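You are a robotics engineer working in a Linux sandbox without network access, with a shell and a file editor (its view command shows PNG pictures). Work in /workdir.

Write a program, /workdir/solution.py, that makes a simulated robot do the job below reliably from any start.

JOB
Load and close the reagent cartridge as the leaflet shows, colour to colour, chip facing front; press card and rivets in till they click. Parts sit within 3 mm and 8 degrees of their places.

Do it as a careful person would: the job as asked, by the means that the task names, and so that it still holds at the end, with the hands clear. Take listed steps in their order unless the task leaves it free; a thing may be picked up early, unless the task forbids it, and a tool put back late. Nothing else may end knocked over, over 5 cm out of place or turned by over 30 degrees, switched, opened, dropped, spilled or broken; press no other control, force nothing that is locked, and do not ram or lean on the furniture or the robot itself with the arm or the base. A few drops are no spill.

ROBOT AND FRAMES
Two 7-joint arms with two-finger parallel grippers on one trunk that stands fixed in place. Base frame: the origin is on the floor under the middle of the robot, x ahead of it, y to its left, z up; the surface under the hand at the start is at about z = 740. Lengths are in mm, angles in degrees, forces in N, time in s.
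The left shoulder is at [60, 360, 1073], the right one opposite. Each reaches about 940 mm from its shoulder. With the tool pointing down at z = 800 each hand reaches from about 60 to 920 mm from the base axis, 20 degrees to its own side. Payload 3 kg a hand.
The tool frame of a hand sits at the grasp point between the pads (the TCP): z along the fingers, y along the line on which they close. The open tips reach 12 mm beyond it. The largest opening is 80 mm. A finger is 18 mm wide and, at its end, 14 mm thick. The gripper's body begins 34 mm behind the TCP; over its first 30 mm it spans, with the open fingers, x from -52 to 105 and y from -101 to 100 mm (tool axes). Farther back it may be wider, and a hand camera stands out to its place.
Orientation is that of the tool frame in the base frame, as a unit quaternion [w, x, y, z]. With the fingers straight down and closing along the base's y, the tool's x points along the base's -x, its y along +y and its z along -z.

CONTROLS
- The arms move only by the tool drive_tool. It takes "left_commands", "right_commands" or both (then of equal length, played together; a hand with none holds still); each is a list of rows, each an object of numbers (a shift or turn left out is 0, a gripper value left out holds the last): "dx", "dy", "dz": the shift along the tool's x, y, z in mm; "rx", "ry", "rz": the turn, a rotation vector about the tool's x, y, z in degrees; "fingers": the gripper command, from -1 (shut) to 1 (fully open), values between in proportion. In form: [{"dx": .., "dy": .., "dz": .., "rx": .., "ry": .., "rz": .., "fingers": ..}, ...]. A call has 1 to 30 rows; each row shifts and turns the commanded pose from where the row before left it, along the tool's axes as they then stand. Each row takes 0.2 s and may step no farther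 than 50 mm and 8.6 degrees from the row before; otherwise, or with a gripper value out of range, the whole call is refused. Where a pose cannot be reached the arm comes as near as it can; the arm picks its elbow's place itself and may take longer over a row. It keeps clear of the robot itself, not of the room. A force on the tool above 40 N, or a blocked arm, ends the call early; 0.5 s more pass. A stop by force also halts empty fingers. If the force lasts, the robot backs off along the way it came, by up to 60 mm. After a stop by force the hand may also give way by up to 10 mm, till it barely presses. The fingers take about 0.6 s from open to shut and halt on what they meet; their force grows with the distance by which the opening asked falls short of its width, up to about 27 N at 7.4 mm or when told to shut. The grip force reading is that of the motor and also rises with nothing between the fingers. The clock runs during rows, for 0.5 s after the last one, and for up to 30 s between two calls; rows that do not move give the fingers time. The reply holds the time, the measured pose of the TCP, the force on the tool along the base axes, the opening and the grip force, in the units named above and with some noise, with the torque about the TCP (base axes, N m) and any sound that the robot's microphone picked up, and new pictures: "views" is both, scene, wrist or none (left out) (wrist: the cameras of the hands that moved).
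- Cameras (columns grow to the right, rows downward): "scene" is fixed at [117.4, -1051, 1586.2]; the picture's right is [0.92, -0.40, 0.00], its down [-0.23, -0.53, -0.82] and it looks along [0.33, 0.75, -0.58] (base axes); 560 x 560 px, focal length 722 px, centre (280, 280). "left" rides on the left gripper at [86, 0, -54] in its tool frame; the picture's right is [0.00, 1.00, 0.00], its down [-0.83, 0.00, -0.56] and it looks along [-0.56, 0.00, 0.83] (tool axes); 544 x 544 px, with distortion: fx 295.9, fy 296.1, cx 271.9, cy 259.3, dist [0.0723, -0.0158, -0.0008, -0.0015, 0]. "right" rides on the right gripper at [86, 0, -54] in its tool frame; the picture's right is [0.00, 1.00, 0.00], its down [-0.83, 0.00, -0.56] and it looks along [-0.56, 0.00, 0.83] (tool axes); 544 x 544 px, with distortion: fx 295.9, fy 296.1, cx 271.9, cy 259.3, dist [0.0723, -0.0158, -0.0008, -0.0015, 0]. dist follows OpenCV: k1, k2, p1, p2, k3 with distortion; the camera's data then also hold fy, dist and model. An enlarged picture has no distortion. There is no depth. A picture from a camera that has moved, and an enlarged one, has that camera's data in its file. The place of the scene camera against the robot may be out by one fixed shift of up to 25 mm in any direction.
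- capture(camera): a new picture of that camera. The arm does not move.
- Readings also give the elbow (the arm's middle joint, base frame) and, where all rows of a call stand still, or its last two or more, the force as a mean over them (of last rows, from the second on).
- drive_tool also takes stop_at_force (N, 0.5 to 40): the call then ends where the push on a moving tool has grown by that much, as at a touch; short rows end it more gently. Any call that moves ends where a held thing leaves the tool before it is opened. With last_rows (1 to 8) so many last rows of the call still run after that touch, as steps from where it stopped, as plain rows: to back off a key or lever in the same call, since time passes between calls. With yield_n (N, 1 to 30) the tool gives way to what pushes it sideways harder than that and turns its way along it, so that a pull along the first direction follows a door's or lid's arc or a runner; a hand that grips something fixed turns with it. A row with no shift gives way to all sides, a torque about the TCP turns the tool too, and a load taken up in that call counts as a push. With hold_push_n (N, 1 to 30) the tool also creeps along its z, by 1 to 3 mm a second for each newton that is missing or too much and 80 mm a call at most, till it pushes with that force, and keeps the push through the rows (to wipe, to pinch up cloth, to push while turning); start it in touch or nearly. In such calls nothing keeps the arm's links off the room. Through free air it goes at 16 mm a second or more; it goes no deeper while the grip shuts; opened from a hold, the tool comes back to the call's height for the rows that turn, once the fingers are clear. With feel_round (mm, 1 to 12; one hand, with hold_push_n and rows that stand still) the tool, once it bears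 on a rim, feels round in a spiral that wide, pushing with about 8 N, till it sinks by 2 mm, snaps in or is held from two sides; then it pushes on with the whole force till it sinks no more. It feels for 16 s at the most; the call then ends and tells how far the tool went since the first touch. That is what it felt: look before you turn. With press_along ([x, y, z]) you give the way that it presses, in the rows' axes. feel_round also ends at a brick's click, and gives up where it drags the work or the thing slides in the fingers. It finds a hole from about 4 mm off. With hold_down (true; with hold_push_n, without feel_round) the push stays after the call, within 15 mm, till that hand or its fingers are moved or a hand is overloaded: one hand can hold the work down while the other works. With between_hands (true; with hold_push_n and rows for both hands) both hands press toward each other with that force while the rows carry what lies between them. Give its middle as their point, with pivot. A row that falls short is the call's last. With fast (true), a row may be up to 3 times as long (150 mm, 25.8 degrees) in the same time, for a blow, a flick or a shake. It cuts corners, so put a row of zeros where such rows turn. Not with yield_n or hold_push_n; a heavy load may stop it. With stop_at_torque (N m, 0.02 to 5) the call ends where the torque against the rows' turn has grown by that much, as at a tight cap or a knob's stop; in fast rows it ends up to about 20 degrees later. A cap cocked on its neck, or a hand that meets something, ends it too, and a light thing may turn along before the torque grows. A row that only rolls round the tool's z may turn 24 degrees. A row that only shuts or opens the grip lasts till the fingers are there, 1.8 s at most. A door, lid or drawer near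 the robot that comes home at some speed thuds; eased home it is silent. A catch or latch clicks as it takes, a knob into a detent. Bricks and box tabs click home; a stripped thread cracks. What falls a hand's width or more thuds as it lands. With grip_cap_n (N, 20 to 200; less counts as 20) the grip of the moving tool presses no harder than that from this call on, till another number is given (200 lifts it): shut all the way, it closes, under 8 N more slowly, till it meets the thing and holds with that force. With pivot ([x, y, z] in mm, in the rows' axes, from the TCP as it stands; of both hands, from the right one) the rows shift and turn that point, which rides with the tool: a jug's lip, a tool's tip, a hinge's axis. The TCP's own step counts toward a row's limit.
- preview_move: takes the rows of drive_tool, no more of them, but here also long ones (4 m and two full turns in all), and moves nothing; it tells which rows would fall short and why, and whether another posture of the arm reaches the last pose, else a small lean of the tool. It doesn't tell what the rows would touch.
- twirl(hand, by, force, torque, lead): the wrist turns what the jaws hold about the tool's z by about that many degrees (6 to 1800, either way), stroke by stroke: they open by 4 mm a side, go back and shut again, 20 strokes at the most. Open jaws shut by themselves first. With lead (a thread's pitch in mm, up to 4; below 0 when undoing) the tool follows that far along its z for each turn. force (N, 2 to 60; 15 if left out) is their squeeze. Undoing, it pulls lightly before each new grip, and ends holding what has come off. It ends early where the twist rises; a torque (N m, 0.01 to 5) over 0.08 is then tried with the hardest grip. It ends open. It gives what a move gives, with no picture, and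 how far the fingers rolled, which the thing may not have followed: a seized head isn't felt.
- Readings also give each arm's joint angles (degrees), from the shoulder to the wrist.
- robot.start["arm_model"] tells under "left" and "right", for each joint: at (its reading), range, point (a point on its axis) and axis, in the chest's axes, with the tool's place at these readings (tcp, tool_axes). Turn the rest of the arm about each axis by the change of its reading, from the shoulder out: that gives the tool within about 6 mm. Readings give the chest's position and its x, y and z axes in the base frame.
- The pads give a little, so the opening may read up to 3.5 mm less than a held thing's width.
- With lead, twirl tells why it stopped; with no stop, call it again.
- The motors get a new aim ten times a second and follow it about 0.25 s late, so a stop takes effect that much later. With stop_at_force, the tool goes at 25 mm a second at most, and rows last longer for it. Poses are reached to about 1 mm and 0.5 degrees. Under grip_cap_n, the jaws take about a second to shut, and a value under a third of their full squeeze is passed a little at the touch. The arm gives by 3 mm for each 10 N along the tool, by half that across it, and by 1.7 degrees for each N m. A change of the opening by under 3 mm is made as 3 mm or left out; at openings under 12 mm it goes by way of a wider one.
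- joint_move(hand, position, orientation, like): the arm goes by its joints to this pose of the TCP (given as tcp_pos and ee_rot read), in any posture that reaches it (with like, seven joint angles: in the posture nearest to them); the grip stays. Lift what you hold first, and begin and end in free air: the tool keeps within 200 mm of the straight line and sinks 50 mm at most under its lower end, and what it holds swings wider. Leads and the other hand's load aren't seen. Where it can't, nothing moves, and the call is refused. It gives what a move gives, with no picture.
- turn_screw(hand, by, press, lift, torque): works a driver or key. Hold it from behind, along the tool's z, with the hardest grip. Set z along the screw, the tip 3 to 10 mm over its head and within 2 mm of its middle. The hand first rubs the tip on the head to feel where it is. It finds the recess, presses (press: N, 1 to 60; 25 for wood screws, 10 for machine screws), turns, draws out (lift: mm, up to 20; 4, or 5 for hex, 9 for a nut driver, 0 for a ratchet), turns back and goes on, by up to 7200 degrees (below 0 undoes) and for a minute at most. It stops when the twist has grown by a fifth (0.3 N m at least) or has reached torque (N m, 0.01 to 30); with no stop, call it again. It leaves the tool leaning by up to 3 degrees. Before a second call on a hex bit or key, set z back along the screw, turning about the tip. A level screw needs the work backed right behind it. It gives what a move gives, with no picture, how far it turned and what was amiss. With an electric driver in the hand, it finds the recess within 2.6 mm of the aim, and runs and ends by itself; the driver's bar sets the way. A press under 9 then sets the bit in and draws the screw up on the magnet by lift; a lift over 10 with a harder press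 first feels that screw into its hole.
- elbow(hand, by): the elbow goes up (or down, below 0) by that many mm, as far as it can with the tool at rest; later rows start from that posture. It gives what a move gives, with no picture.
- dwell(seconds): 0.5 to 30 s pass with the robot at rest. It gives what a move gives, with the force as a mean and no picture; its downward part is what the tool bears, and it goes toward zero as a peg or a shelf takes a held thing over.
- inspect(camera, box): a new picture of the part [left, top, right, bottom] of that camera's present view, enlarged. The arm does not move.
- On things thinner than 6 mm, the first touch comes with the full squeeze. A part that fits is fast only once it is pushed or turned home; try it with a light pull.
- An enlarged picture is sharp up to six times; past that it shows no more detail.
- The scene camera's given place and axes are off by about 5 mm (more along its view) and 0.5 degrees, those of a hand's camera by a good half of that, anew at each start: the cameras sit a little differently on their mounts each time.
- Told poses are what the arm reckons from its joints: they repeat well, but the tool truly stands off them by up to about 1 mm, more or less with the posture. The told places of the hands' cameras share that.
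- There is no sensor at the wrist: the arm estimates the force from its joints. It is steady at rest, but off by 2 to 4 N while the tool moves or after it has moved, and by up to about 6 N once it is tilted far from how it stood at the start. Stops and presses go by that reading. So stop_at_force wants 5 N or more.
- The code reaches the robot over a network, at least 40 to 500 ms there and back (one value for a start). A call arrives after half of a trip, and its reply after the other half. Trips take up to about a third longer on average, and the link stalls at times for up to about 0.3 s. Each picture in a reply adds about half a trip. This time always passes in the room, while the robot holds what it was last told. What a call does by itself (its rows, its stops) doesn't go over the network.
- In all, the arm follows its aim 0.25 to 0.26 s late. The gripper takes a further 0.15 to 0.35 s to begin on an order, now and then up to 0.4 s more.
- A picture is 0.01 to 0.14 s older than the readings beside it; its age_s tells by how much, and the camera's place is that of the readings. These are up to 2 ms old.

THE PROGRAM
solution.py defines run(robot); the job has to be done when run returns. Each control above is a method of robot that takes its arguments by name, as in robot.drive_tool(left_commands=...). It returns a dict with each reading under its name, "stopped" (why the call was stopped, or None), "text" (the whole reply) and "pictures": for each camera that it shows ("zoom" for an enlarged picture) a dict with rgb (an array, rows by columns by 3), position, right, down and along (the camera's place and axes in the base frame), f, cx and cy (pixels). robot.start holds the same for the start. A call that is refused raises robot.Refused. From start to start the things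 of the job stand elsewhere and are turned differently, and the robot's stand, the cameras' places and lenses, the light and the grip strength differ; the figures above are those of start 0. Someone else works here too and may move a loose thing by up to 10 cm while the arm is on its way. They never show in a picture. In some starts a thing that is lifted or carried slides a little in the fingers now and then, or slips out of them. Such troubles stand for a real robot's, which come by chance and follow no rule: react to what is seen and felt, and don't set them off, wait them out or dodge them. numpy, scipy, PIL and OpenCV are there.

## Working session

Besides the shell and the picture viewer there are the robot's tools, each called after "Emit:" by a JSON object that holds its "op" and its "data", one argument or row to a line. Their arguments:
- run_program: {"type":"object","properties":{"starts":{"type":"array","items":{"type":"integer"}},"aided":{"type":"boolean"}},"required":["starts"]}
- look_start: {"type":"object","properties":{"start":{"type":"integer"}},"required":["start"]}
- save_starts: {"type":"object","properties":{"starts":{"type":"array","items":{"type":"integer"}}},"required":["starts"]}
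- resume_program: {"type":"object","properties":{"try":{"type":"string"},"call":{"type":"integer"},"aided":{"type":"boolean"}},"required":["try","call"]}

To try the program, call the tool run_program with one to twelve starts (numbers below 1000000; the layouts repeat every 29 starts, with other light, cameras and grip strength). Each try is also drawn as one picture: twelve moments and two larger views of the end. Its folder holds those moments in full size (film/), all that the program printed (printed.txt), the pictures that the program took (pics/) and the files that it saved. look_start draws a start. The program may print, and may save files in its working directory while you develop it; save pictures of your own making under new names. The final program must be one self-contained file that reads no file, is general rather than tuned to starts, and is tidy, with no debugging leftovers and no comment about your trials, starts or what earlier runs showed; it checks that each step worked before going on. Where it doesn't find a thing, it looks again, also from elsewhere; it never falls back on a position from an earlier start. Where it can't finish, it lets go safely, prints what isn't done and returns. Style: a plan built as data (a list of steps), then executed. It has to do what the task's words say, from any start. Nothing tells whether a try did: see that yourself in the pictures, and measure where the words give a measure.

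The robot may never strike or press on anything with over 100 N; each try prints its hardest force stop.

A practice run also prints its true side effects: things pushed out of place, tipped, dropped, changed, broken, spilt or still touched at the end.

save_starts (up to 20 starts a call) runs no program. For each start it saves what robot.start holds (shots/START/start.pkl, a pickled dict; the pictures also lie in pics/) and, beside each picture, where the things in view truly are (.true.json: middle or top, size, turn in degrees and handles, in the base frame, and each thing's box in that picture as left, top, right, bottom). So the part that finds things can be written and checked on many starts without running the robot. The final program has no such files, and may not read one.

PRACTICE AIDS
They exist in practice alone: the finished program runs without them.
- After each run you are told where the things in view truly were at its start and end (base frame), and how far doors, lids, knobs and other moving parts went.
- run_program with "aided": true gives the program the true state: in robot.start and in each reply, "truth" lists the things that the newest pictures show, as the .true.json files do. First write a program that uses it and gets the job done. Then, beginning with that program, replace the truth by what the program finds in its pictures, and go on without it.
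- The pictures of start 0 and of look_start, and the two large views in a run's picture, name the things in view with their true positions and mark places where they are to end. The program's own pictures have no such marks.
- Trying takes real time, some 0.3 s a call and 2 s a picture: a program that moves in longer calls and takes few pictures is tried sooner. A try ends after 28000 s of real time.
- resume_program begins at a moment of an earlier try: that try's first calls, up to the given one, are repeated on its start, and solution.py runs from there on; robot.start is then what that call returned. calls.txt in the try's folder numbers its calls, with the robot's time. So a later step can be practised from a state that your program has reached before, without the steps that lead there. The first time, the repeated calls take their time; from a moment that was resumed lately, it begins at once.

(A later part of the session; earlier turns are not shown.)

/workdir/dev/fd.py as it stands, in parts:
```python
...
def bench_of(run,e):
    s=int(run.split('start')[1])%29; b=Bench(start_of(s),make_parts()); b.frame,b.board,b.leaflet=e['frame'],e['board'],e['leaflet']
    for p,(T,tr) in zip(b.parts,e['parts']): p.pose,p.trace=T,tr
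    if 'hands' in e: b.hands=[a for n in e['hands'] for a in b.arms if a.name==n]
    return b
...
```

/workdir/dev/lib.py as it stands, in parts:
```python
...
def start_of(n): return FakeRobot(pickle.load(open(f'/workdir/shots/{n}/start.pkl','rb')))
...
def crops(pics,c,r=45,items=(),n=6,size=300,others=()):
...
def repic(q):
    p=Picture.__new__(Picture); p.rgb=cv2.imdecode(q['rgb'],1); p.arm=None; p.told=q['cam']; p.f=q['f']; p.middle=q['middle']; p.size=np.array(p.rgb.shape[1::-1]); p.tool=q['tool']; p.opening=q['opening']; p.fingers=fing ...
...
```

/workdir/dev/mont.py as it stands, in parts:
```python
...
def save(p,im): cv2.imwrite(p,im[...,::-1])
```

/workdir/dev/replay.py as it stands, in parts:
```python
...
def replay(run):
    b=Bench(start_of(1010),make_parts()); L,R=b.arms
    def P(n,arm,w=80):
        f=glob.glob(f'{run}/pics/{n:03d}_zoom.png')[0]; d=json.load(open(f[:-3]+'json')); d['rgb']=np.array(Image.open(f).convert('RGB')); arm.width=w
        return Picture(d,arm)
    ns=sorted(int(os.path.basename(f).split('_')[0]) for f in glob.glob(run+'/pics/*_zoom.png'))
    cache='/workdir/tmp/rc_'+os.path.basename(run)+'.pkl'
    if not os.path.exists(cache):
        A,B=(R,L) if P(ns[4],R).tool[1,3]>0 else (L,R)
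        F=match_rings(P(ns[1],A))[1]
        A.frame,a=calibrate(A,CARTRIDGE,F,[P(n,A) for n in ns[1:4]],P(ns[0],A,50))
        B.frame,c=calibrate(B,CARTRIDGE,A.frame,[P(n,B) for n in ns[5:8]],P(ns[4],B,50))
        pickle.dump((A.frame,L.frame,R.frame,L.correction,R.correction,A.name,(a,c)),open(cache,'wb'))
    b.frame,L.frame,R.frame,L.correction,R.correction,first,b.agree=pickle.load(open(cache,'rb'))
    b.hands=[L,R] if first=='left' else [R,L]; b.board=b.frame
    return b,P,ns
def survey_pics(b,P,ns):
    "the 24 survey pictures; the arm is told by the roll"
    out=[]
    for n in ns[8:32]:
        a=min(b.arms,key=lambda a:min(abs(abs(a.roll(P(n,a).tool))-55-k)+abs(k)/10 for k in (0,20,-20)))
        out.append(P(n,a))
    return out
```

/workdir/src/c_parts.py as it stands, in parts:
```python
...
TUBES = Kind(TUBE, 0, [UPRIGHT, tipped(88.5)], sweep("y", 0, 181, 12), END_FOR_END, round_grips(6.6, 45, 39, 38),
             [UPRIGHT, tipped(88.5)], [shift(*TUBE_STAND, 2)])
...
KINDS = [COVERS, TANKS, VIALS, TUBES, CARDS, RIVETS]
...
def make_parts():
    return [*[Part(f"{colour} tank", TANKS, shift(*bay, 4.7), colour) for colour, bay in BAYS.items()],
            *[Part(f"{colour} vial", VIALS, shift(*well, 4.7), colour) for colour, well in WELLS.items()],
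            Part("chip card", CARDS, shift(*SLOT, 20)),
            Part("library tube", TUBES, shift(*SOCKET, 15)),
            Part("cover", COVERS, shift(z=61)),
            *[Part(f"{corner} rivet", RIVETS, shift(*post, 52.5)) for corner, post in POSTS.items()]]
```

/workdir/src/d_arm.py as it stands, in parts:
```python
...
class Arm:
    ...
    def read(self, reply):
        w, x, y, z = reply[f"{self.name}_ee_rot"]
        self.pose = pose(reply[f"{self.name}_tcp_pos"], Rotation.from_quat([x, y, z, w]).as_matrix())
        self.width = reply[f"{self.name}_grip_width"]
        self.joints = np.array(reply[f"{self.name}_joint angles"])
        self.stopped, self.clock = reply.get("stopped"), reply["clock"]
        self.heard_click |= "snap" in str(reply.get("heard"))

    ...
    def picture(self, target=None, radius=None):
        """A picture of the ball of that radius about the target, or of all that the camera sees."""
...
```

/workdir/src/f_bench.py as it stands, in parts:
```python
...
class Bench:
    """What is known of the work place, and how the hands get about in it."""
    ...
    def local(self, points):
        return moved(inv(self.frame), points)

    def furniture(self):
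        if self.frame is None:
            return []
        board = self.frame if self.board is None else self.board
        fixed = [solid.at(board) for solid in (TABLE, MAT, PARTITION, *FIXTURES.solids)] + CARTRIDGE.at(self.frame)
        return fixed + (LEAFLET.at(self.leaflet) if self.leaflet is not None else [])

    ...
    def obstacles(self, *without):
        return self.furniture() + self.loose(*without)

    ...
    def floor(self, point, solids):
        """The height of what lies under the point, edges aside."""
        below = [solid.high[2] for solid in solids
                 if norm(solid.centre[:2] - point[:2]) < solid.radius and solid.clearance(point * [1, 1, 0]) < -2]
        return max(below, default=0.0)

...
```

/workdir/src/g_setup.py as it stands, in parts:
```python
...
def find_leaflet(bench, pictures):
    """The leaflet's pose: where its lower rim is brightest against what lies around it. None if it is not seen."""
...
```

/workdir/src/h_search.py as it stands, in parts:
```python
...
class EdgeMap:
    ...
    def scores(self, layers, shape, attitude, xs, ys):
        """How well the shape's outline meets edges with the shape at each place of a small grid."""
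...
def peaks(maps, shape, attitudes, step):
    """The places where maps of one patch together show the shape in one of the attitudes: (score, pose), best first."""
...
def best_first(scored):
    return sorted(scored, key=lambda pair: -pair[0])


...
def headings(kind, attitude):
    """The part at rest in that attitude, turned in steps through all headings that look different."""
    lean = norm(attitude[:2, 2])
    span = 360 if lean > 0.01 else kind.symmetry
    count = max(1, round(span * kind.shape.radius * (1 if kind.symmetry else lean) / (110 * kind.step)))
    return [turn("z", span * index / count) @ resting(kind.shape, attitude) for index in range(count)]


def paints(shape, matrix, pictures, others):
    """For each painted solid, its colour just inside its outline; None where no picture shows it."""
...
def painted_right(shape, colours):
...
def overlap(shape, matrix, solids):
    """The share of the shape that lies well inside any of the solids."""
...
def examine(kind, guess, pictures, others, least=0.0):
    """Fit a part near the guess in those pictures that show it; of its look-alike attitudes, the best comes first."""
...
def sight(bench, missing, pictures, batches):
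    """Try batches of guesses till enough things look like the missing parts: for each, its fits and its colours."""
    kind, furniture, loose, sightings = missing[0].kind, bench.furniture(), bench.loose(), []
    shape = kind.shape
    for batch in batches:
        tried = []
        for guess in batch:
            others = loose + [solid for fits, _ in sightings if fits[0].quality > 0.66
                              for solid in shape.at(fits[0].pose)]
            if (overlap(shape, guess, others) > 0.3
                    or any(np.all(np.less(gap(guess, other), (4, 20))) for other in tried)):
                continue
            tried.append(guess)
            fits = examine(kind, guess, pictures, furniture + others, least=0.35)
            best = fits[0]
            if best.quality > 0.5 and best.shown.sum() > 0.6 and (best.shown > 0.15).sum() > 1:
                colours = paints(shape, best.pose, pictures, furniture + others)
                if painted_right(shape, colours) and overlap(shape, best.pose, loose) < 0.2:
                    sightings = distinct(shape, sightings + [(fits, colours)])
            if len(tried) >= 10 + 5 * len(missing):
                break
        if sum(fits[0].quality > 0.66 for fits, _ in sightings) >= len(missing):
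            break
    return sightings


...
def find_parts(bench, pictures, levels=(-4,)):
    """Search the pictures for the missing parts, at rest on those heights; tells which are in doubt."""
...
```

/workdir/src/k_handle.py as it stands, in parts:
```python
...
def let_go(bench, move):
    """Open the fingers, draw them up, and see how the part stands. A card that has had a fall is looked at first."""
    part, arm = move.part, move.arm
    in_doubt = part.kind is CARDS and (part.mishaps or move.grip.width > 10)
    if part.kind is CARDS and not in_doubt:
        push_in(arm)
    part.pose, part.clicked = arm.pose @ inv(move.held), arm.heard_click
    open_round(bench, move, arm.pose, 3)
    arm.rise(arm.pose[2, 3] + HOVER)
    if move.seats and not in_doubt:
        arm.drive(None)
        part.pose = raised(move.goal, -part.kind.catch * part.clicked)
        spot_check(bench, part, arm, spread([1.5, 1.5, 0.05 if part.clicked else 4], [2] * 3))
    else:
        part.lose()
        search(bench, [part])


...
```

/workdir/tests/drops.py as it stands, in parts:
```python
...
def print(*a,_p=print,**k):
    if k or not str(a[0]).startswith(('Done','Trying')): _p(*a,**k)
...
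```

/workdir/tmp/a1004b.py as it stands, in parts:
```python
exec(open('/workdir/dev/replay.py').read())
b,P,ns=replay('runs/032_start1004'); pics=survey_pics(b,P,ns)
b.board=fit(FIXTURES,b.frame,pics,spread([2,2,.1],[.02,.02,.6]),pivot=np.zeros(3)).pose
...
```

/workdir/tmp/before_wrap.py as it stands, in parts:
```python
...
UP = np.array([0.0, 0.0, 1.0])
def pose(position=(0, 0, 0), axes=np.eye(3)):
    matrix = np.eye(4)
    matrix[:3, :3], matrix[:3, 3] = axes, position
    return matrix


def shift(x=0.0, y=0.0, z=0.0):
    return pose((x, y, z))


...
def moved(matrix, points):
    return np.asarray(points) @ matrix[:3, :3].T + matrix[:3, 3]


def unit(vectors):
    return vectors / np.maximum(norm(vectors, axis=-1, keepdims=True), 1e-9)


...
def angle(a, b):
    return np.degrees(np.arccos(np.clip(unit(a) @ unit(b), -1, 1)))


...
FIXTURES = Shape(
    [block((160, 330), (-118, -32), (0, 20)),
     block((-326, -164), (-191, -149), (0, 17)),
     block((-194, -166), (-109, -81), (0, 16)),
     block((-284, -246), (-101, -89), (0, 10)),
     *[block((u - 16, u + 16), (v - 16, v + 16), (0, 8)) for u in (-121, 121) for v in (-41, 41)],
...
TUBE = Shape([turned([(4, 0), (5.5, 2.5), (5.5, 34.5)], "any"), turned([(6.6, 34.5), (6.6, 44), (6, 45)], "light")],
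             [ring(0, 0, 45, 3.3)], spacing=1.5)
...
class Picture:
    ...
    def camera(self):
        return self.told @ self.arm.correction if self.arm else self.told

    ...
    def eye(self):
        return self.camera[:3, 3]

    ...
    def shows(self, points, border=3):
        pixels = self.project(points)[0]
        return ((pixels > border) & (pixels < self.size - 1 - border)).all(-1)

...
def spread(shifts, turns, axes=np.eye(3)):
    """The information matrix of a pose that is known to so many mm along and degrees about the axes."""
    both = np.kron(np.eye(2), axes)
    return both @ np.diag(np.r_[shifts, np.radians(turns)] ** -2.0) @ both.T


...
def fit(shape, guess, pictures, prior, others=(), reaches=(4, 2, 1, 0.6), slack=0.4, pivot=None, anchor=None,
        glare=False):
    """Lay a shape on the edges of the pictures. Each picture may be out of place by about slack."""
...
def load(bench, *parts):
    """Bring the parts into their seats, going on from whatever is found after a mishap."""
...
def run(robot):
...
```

View /workdir/tmp/s2.png

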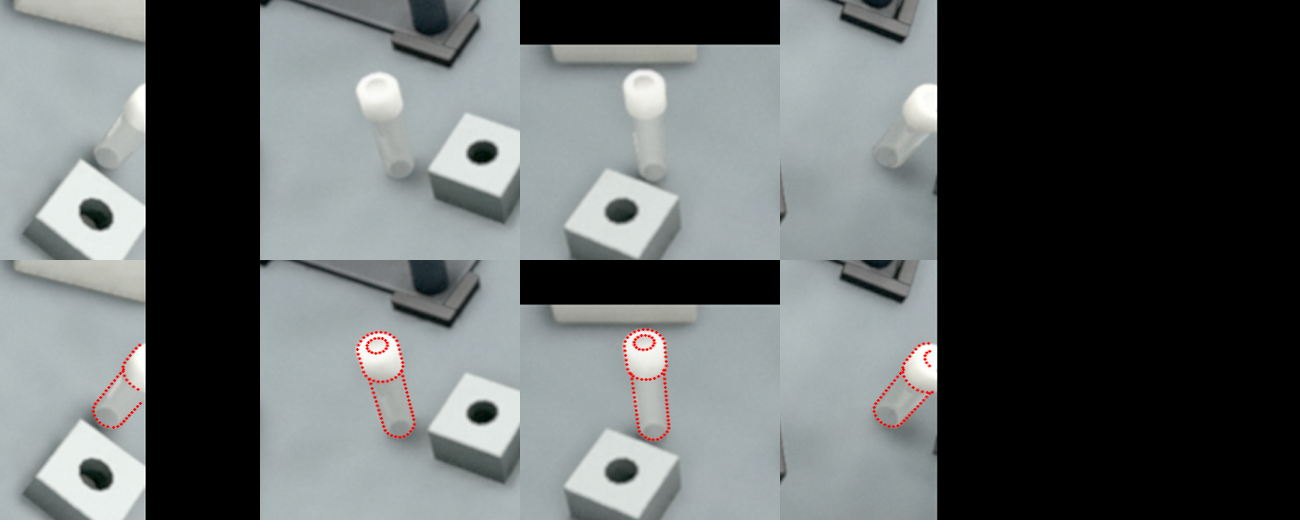

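View /workdir/tmp/s.png

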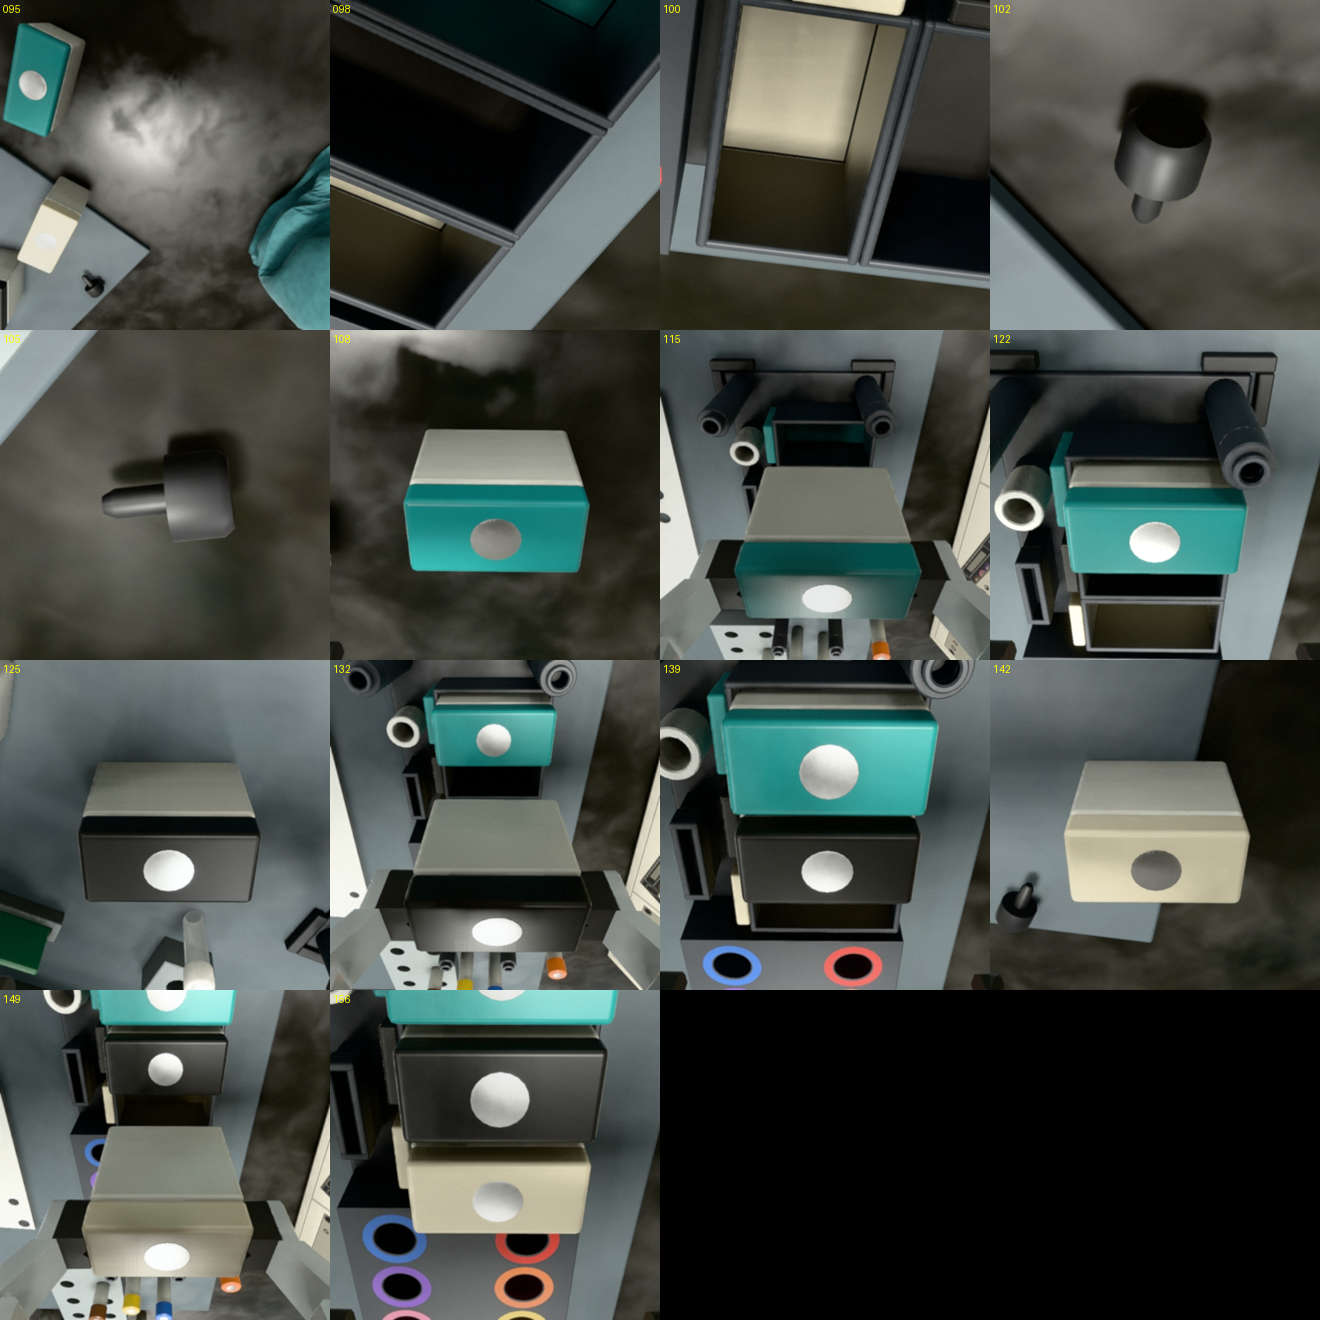

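Emit:
{"op": "save_starts", "data": {
  "starts": [1000,1001,1002,1004,1005,1006,1007,1008,1009,1011,70,77,90,94,103,115]
}}

```text
shots/1000: start.pkl, pics/000_scene.true.json, pics/000_right.true.json, pics/000_left.true.json
shots/1001: start.pkl, pics/000_scene.true.json, pics/000_right.true.json, pics/000_left.true.json
shots/1002: start.pkl, pics/000_scene.true.json, pics/000_right.true.json, pics/000_left.true.json
shots/1004: start.pkl, pics/000_scene.true.json, pics/000_right.true.json, pics/000_left.true.json
shots/1005: start.pkl, pics/000_scene.true.json, pics/000_right.true.json, pics/000_left.true.json
shots/1006: start.pkl, pics/000_scene.true.json, pics/000_right.true.json, pics/000_left.true.json
shots/1007: start.pkl, pics/000_scene.true.json, pics/000_right.true.json, pics/000_left.true.json
shots/1008: start.pkl, pics/000_scene.true.json, pics/000_right.true.json, pics/000_left.true.json
shots/1009: start.pkl, pics/000_scene.true.json, pics/000_right.true.json, pics/000_left.true.json
shots/1011: start.pkl, pics/000_scene.true.json, pics/000_right.true.json, pics/000_left.true.json
shots/70: start.pkl, pics/000_scene.true.json, pics/000_right.true.json, pics/000_left.true.json
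shots/77: start.pkl, pics/000_scene.true.json, pics/000_right.true.json, pics/000_left.true.json
shots/90: start.pkl, pics/000_scene.true.json, pics/000_right.true.json, pics/000_left.true.json
shots/94: start.pkl, pics/000_scene.true.json, pics/000_right.true.json, pics/000_left.true.json
shots/103: start.pkl, pics/000_scene.true.json, pics/000_right.true.json, pics/000_left.true.json
shots/115: start.pkl, pics/000_scene.true.json, pics/000_right.true.json, pics/000_left.true.json
```

```bash
cd /workdir && rm -f tmp/rc_*.pkl && python3 - <<'EOF'
s=open('dev/replay.py').read()
s=s.replace("b=Bench(start_of(1010),make_parts())","s=int(run.split('start')[1]); b=Bench(start_of(s if os.path.exists(f'/workdir/shots/{s}') else s%29),make_parts())")
open('dev/replay.py','w').write(s)
EOF
cat > tmp/a1004.py <<'EOF'
exec(open('/workdir/dev/replay.py').read())
b,P,ns=replay('runs/032_start1004'); pics=survey_pics(b,P,ns)
b.board=fit(FIXTURES,b.frame,pics,spread([2,2,.1],[.02,.02,.6]),pivot=np.zeros(3)).pose
b.leaflet=find_leaflet(b,pics)
_s=sight
def sight(bench,missing,pictures,batches):
    r=_s(bench,missing,pictures,batches)
    if missing[0].kind is TUBES:
        for (x,*_),c in r: print('tube',b.local(moved(x.pose,TUBE.centre)),angle(x.pose[:3,2],UP),x.quality,x.evidence,x.shown,x.found,c,overlap(TUBE,x.pose,b.furniture()))
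    return r
print([p.name for p in find_parts(b,pics)])
A=[];B=[]
for n in (98,100):
    p=P(n,b.arms[0]); d=unit(p.camera[:3,:3]@np.r_[(p.size/2-p.middle)/p.f,1]); M=np.eye(3)-np.outer(d,d); A.append(M); B.append(M@p.eye)
print('looked at',b.local(np.linalg.solve(sum(A),sum(B))))
EOF
OMP_NUM_THREADS=1 OPENBLAS_NUM_THREADS=1 python3 tmp/a1004.py; ls runs | tr '\n' ' '; ls runs/*/finds.pkl | wc -l; cat dev/fd.py; nproc
```

```text
tube [-36.33  44.     7.18] 91.39332310156738 0.6342678710248989 18.80950390187561 [0.   0.29 0.   0.   0.37 0.  ] [0.   0.73 0.   0.   0.73 0.  ] [array([ 95.,  98., 100.]), array([85., 89., 90.])] 0.6578947368421053
['library tube', 'back right rivet']
looked at [-36.35  43.98   5.03]
003_start0 004_start0 005_start0 006_start0 007_start0 008_start0 009_start0 010_start0 011_start0 012_start0 013_start1 013_start11 013_start14 013_start16 013_start18 013_start2 013_start20 013_start23 013_start28 013_start4 013_start5 013_start8 014_start0 015_start0 015_start1 015_start10 015_start11 015_start2 015_start3 015_start4 015_start5 015_start6 015_start7 015_start8 015_start9 016_start0 016_start1 016_start14 016_start2 017_start14 018_start14 019_start14 020_start14 021_start14 022_start14 023_start1 023_start11 023_start14 023_start16 023_start18 023_start20 023_start28 023_start4 023_start5 023_start8 024_start11 025_start12 025_start13 025_start17 025_start21 025_start22 025_start26 025_start3 025_start6 026_start15 026_start19 026_start24 026_start25 026_start27 026_start34 026_start36 026_start38 026_start39 026_start45 026_start52 026_start57 027_start15 027_start24 027_start34 027_start45 027_start57 027_start65 028_start19 028_start25 028_start37 028_start38 028_start39 028_start52 029_start19 029_start30 029_start33 029_start37 029_start43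 029_start86 030_start31 030_start40 030_start41 030_start48 030_start61 030_start66 031_start103 031_start115 031_start70 031_start77 031_start90 031_start94 032_start1000 032_start1001 032_start1002 032_start1003 032_start1004 032_start1005 033_start1006 033_start1007 033_start1008 033_start1009 033_start1010 033_start1011 50
"helpers for finds.pkl"
def load_finds(run):
    out=[]
    with open(f'/workdir/runs/{run}/finds.pkl','rb') as f:
        while True:
            try: out.append(pickle.load(f))
            except EOFError: return out
def bench_of(run,e):
    s=int(run.split('start')[1])%29; b=Bench(start_of(s),make_parts()); b.frame,b.board,b.leaflet=e['frame'],e['board'],e['leaflet']
    for p,(T,tr) in zip(b.parts,e['parts']): p.pose,p.trace=T,tr
    if 'hands' in e: b.hands=[a for n in e['hands'] for a in b.arms if a.name==n]
    return b
def find_at(run,n):
    e=[e for e in load_finds(run) if 'pics' in e and e['n']<=n][-1]; return bench_of(run,e),[repic(q) for q in e['pics']],e
def plan_at(run,n):
    e=[e for e in load_finds(run) if 'plan' in e and e['n']<=n][-1]; b=bench_of(run,e); return b,[p for p in b.parts if p.name in e['plan']]
def why(b,p,T,holdsel=None):
    obs=b.obstacles(p); o=[]
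    for i,h in enumerate(p.kind.grips):
        if holdsel and i not in holdsel: continue
        for P in alike(p.kind,T)[:2]:
            t=P@h.tool
            if t[2,2]>-.25 or abs(t[2,1])>.6: continue
            pts,nd=hand_skin(least_opening(h,t)); pts=moved(t,pts); c=[(s.clearance(pts)-nd).min() for s in obs]; k=np.argmin(c)
            o.append('g%d %.1f@%s %s'%(i,c[k],b.local(obs[k].centre).round().astype(int),[(a.postures(t[None])[0][0].round().astype(int).tolist(),round(b.effort(a,t[None],obs)[0],1)) for a in b.hands] if c[k]>0 else ''))
    print('; '.join(o).replace('  ',' ').replace('np.float64','')[:600])
def whydrag(bench,part):
    b=bench; start, obstacles = grounded(bench, part), bench.obstacles(part)
    points = moved(start, part.shape.skin)
    top = points[points[:, 2] > points[:, 2].max() - 1].mean(0); print(b.local(top),b.local(start[:3,3]),angle(start[:3,2],UP))
    cl=np.array([o.clearance(points).min() for o in obstacles]); print('inside',[(b.local(obstacles[k].centre).round(),cl[k].round(1)) for k in np.argsort(cl)[:3]])
    ways = np.concatenate([length * circle(16) @ bench.frame[:3, :3].T for length in (16, 32)])
    print(np.isfinite(sum(crowding(points + share * ways[:, None], -2.0, obstacles) for share in np.arange(1, 6) / 5)).astype(int))
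    spot = inv(start) @ pose(top, bench.frame[:3, :3])
    tips=[Grip(spot @ turn("z", yaw) @ turn("y", lean) @ FINGERS_DOWN @ shift(-x, -y, -12), 0) for lean,x in [(0, 0), (0, -7), (0, 7), (12, -9), (25, -9), (45, -9), (65, -9), (-25, 9)] for y in (0,-10,10) for yaw in np.arange(0,360,22.5)]
    print('tips',len(holds(bench, start[None], list(itertools.product(bench.hands, tips)), obstacles)))
def odd(run,n,name,trace=None,k=4):
    "leaning search on recorded pictures"
    b,pics,e=find_at(run,n); p=[p for p in b.parts if p.name==name][0]; p.pose=None
    if trace is not None: p.trace=pose(b.point(*trace))
    c=b.point(*last_seen(b,p),35); pics=sorted([q for q in pics if q.shows(c)],key=lambda q:norm(q.project(c)[0]/q.size-.5))[:k]
    t=time.time(); G=list(itertools.islice(leaning_guesses(b,p,pics),200)); t1=time.time(); S=sight(b,[p],pics,[G]); identify(b,[p],pics,[[s[0][0].pose for s in S]])
    tr=[b.local(x[1]).round() for T in e['truth'][-3:] for x in T[1] if name.split()[-1] in x[0] and (not p.colour or p.colour in x[0])][:1]
    print(run,n,name,len(pics),'%d+%ds'%(t1-t,time.time()-t1),[(round(s[0][0].quality,2),b.local(moved(s[0][0].pose,p.shape.centre)).round().tolist(),round(angle(s[0][0].pose[:3,2],UP))) for s in S[:3]],'->',p.pose is not None and b.local(p.middle).round(),'true',tr)
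    return np.hstack(crops(pics,p.middle if p.pose is not None else b.point(*tr[0]) if tr else c,p.shape.radius+15,[(p.shape,p.pose)] if p.pose is not None else [],n=3,size=200,others=b.obstacles(p)))
def play(b,p,n=7):
    g={}; exec(open('/workdir/dev/mc.py').read().split("def land")[0].split('cv2.setNumThreads(1)')[1],globals()); out=[]
    for _ in range(n):
        try: mm=next_move(b,[p]); mm.drags or carry(b,mm)
        except Trouble as e: out.append(str(e)[:9]); break
        out.append(('d%s'%b.local(moved(mm.goal,p.shape.centre))[:2].round() if mm.drags else 'S' if mm.seats else 'h' if mm.part is p else 'o')+'%d'%mm.cost); apply(b,mm)
        if b.is_seated(p): break
    return ' '.join(out)
def talk(b,p,n=6):
    g={}; exec(open('/workdir/dev/mc.py').read().split("def land")[0].split('cv2.setNumThreads(1)')[1],globals())
    f=lambda D:' '.join('%s%d:%.0f'%(a.name[0],p.kind.grips.index(h),c[0]) for (a,h),c in D.items())
    print(' seat',f(seat_goals(b,p,all_choices(b,p))))
    for _ in range(n):
        print('  at',b.local(p.middle).round(),'axis',(p.pose[:3,2]@b.frame[:3,:3]).round(1),'fz %.1f'%-p.pose[2,1],'starts',f(starts_for(b,p))[:90],end=' -> ')
        try: mm=next_move(b,[p])
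        except Trouble as e: print(e); break
        print('drag' if mm.drags else (mm.arm.name,mm.part.kind.grips.index(mm.grip),'SEAT' if mm.seats else round(angle(mm.goal[:3,2],UP))),round(mm.cost)); apply(b,mm)
        if b.is_seated(p): break
2
```

```bash
cd /workdir && cat >> dev/replay.py <<'EOF'
def all_surveys():
    runs={}
    for d in sorted(glob.glob('/workdir/runs/*')):
        r=os.path.basename(d)
        if os.path.exists(d+'/finds.pkl') and os.path.getsize(d+'/finds.pkl')>1e5 or r[:3] in ('032','033'): runs[int(r.split('start')[1])]=r
    return [runs[k] for k in sorted(runs)]
def survey_of(r):
    if os.path.exists(f'/workdir/runs/{r}/finds.pkl'):
        e=pickle.load(open(f'/workdir/runs/{r}/finds.pkl','rb')); return bench_of(r,e),[repic(q) for q in e['pics']]
    b,P,ns=replay('/workdir/runs/'+r); pics=survey_pics(b,P,ns)
    b.board=fit(FIXTURES,b.frame,pics,spread([2,2,.1],[.02,.02,.6]),pivot=np.zeros(3)).pose
    b.leaflet=find_leaflet(b,pics)
    return b,pics
EOF
cat > tmp/ranks.py <<'EOF'
exec(open('/workdir/dev/replay.py').read())
cv2.setNumThreads(1)
import inspect as _i
exec(open('/workdir/src/h_search.py').read().replace('10 + 5 * len(missing)','40 + 5 * len(missing)').replace('overlap(shape, best.pose, loose) < 0.2','overlap(shape, best.pose, loose+[s for s in furniture if s.high[2]>moved(best.pose,shape.corners)[:,2].max()+3]) < 0.2'))
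REC=[]
def at(edges,shape,guess):
    A=inv(edges.plane)@guess; x,y=A[:2,3]; A=shift(-x,-y)@A; d=np.arange(-2,3.)
    return edges.scores(edges.layers,shape,A,x+d,y+d).max()
def resting_guesses(bench, kind, rest, maps):
    shape, solids = kind.shape, bench.obstacles()
    attitudes, found = headings(kind, rest), []
    for edges in maps:
        eye, level = edges.picture.eye, edges.plane[2, 3]; k=0
        for rank,(score, guess) in enumerate(peaks([edges], shape, attitudes, kind.step)[:20]):
            middle = moved(guess, shape.centre)
            step = bench.floor(middle, solids) - level
            if abs(step) < 10 and painted_right(shape, paints(shape, guess, [edges.picture], [])):
                g=pose((eye - middle) * step / (eye[2] - middle[2])) @ guess
                if overlap(shape,g,solids)<=.3:
                    c=moved(g,shape.centre)
                    found.append((score,rank,k,[at(e,shape,g) for e in maps if e is not edges and e.picture.shows(c)],g)); k+=1
    REC.append((KINDS.index(kind),found))
    return [f[-1] for f in best_first(found)]
def one(r):
    REC.clear(); b,pics=survey_of(r); d=find_parts(b,pics)
    Q=[None if p.pose is None else examine(p.kind,p.pose,pics,b.obstacles(p),least=2)[0].quality for p in b.parts]
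    return r,list(REC),[p.pose for p in b.parts],Q,[p.name for p in d]
from multiprocessing import Pool
R=all_surveys(); print(len(R),flush=True)
pickle.dump(Pool(2).map(one,R,1),open('/workdir/tmp/ranks.pkl','wb'))
EOF
time OMP_NUM_THREADS=1 OPENBLAS_NUM_THREADS=1 python3 tmp/ranks.py
```

```text
50
Still running in the background as job /tmp/bash_jobs.1000/616a24c59013 (pid 15995).
```

```bash
cd /workdir; J=/tmp/bash_jobs.1000/616a24c59013; ls $J; cat $J/stdout $J/stderr; cat $J/rc 2>/dev/null; ps aux | grep ranks.py | head; ls -la tmp/ranks.pkl; cmp solution.py tmp/solution_032.py && echo "solution unchanged"
```

```text
pid
rc
stderr
stdout
waiter
50

real	15m30.925s
user	29m39.841s
sys	0m3.014s
0
agent    16029  0.0  0.0   4324  2628 ?        S    18:57   0:00 grep ranks.py
-rw-r--r-- 1 agent agent 7901606 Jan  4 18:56 tmp/ranks.pkl
solution unchanged
```

```bash
cd /workdir && cat > tmp/ranks2.py <<'EOF'
exec(open('/workdir/dev/replay.py').read())
D=pickle.load(open('tmp/ranks.pkl','rb')); parts=make_parts()
orders={'now':lambda s,r,k,o:s,'rank':lambda s,r,k,o:s-.02*k,'rank.03':lambda s,r,k,o:s-.03*k,'mean':lambda s,r,k,o:np.mean([s]+o),'best other':lambda s,r,k,o:s+max(o,default=.25),
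 'min(s,best other)':lambda s,r,k,o:min(s,max(o,default=.25)),'both':lambda s,r,k,o:s+max(o,default=.25)-.03*k}
for r,rec,poses,Q,d in D:
    low=[(p.name,q and round(q,2)) for p,q in zip(parts,Q) if q is None or q<.62]
    if low: print(r,low)
for name,f in orders.items():
    worst={k:[] for k in range(6)}
    for r,rec,poses,Q,d in D:
        for p,T in zip(parts,poses):
            if T is None: continue
            k=KINDS.index(p.kind); C=np.array([moved(t,q.shape.centre) for q,t in zip(parts,poses) if q.kind is p.kind and t is not None]); c=moved(T,p.shape.centre); best=None
            for kk,found in rec:
                if kk!=k: continue
                n=0
                for e in sorted(found,key=lambda e:-f(*e[:4])):
                    m=moved(e[4],p.shape.centre)
                    if norm(m-c)<7 and abs(e[4][:3,2]@T[:3,2])>.9: best=n if best is None else min(best,n); break
                    n+=norm(C-m,axis=1).min()>12
            if best is not None: worst[k].append(int(best))
    print(name,{['cover','tank','vial','tube','card','rivet'][k]:sorted(v)[-4:] for k,v in worst.items()})
print({k:len(v) for k,v in worst.items()})
EOF
OMP_NUM_THREADS=1 python3 tmp/ranks2.py
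```

```text
025_start12 [('library tube', 0.51)]
027_start15 [('back right rivet', 0.61)]
025_start17 [('back right rivet', 0.52)]
029_start19 [('front right rivet', 0.51), ('back right rivet', None)]
025_start21 [('front right rivet', 0.58)]
028_start25 [('back left rivet', 0.61)]
026_start27 [('back right rivet', 0.57)]
029_start30 [('back right rivet', 0.53)]
026_start36 [('back left rivet', 0.59), ('front right rivet', 0.59), ('back right rivet', 0.54)]
029_start37 [('front right rivet', 0.58), ('back right rivet', 0.62)]
028_start38 [('back left rivet', 0.58), ('back right rivet', 0.61)]
029_start43 [('library tube', 0.55)]
030_start48 [('front right rivet', 0.62), ('back right rivet', 0.56)]
028_start52 [('back left rivet', 0.54)]
027_start65 [('front right rivet', 0.56), ('back right rivet', 0.6)]
030_start66 [('front right rivet', 0.6), ('back right rivet', 0.62)]
031_start70 [('library tube', 0.62), ('back right rivet', 0.56)]
031_start77 [('back right rivet', 0.57)]
031_start90 [('back right rivet', 0.6)]
031_start94 [('back left rivet', 0.6), ('back right rivet', 0.55)]
031_start103 [('back right rivet', 0.59)]
032_start1001 [('back right rivet', 0.58)]
032_start1002 [('back right rivet', 0.61)]
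032_start1003 [('back right rivet', 0.56)]
032_start1004 [('back right rivet', 0.6)]
032_start1005 [('front left rivet', 0.56)]
033_start1007 [('back right rivet', 0.54)]
033_start1011 [('back right rivet', 0.52)]
now {'cover': [0, 0, 0, 0], 'tank': [25, 29, 35, 66], 'vial': [0, 0, 0, 0], 'tube': [5, 7, 8, 21], 'card': [2], 'rivet': [1, 1, 1, 2]}
rank {'cover': [0, 0, 0, 0], 'tank': [31, 33, 41, 47], 'vial': [0, 0, 0, 0], 'tube': [4, 5, 8, 10], 'card': [2], 'rivet': [0, 1, 1, 2]}
rank.03 {'cover': [0, 0, 0, 0], 'tank': [27, 33, 44, 49], 'vial': [0, 0, 0, 0], 'tube': [3, 4, 7, 10], 'card': [2], 'rivet': [0, 1, 1, 2]}
mean {'cover': [0, 0, 0, 0], 'tank': [4, 4, 8, 30], 'vial': [0, 0, 0, 0], 'tube': [5, 7, 8, 10], 'card': [1], 'rivet': [1, 1, 2, 3]}
best other {'cover': [0, 0, 0, 0], 'tank': [1, 5, 8, 48], 'vial': [0, 0, 0, 0], 'tube': [1, 2, 2, 13], 'card': [0], 'rivet': [1, 1, 1, 3]}
min(s,best other) {'cover': [0, 0, 0, 0], 'tank': [2, 3, 3, 76], 'vial': [0, 0, 0, 0], 'tube': [2, 2, 3, 11], 'card': [0], 'rivet': [1, 1, 2, 3]}
both {'cover': [0, 0, 0, 0], 'tank': [1, 3, 3, 52], 'vial': [0, 0, 0, 0], 'tube': [1, 2, 2, 6], 'card': [0], 'rivet': [1, 1, 1, 2]}
{0: 50, 1: 144, 2: 333, 3: 41, 4: 1, 5: 196}
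```

```bash
cd /workdir && cat > tmp/ranks3.py <<'EOF'
exec(open('/workdir/dev/replay.py').read())
D={d[0]:d for d in pickle.load(open('tmp/ranks.pkl','rb'))}
print('tube q',np.sort([d[3][12] for d in D.values()]).round(2))
print('card q',np.sort([d[3][11] for d in D.values()]).round(2)[:8],'vial',np.sort([q for d in D.values() for q in d[3][3:11]]).round(2)[:8],'tank',np.sort([q for d in D.values() for q in d[3][:3]]).round(2)[:8])
rows=[]
for r,k in (('025_start12',12),('029_start43',12),('029_start19',16),('025_start17',17),('033_start1011',17)):
    b,pics=survey_of(r)
    for p,T in zip(b.parts,D[r][2]): p.pose=T
    p=b.parts[k]; x=examine(p.kind,p.pose,pics,b.obstacles(p))[0]; print(r,b.local(p.middle),round(angle(p.pose[:3,2],UP)),x.quality,x.shown,x.found)
    rows.append(np.hstack(crops(pics,p.middle,p.shape.radius+10,n=3,size=200)+crops(pics,p.middle,p.shape.radius+10,items=[(p.shape,p.pose)],n=3,size=200,others=b.obstacles(p))))
Image.fromarray(np.vstack(rows)).save('tmp/s.png')
EOF
OMP_NUM_THREADS=1 python3 tmp/ranks3.py; grep -m6 -n "find_parts\|sure" runs/029_start19/trace.txt | cut -c1-220
```

```text
tube q [0.51 0.55 0.62 0.63 0.63 0.64 0.65 0.65 0.66 0.66 0.66 0.67 0.67 0.67 0.67 0.68 0.68 0.68 0.68 0.68 0.68 0.68 0.69 0.69 0.69 0.69 0.7  0.7  0.7  0.7  0.7  0.71 0.71
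 0.71 0.71 0.71 0.72 0.74 0.74 0.75 0.75 0.75 0.75 0.76 0.76 0.78 0.81 0.82 0.82 0.84]
card q [0.64 0.69 0.7  0.7  0.7  0.72 0.72 0.73] vial [0.63 0.67 0.67 0.67 0.69 0.7  0.71 0.71] tank [0.68 0.68 0.69 0.69 0.7  0.7  0.7  0.71]
025_start12 [-180.01  -94.23   24.68] 1 0.5135223552339716 [0.64 0.77 0.78 0.76] [0.53 0.63 0.37 0.6 ]
029_start43 [-178.73  -94.7    24.29] 1 0.5541466998659043 [0.66 0.76 0.76 0.76] [0.57 0.61 0.37 0.74]
029_start19 [-396.71 -107.91    0.24] 92 0.5095061013818464 [0.49 1.   1.   0.18] [0.57 0.58 0.51 0.2 ]
025_start17 [-396.03  -64.84   -1.23] 89 0.5204845207214388 [0.96 1.   1.   1.   0.96] [0.39 0.5  0.49 0.66 0.61]
033_start1011 [-148.44 -230.31    1.69] 97 0.5211996178713137 [1. 1. 1.] [0.55 0.53 0.53]
5:  75 find_parts 24 pics; [('back right rivet', 'None')] doubt ['front right rivet']
6:  79    sure [(49, 0.8)]
7: 130 find_parts 24 pics; [('back right rivet', 'None')] doubt []
8: 181 find_parts 34 pics; [('back right rivet', 'None')] doubt []
14: 195 find_parts 2 pics; [('teal tank', '[-53.2   7.6  63.5] t89.7'), ('back right rivet', 'None')] doubt []
18: 207    fit measure_seat CARTRIDGE shown 0.14 q 0.84 [ 0.  -0.3 -0.1] [0.  0.  0.2]
```

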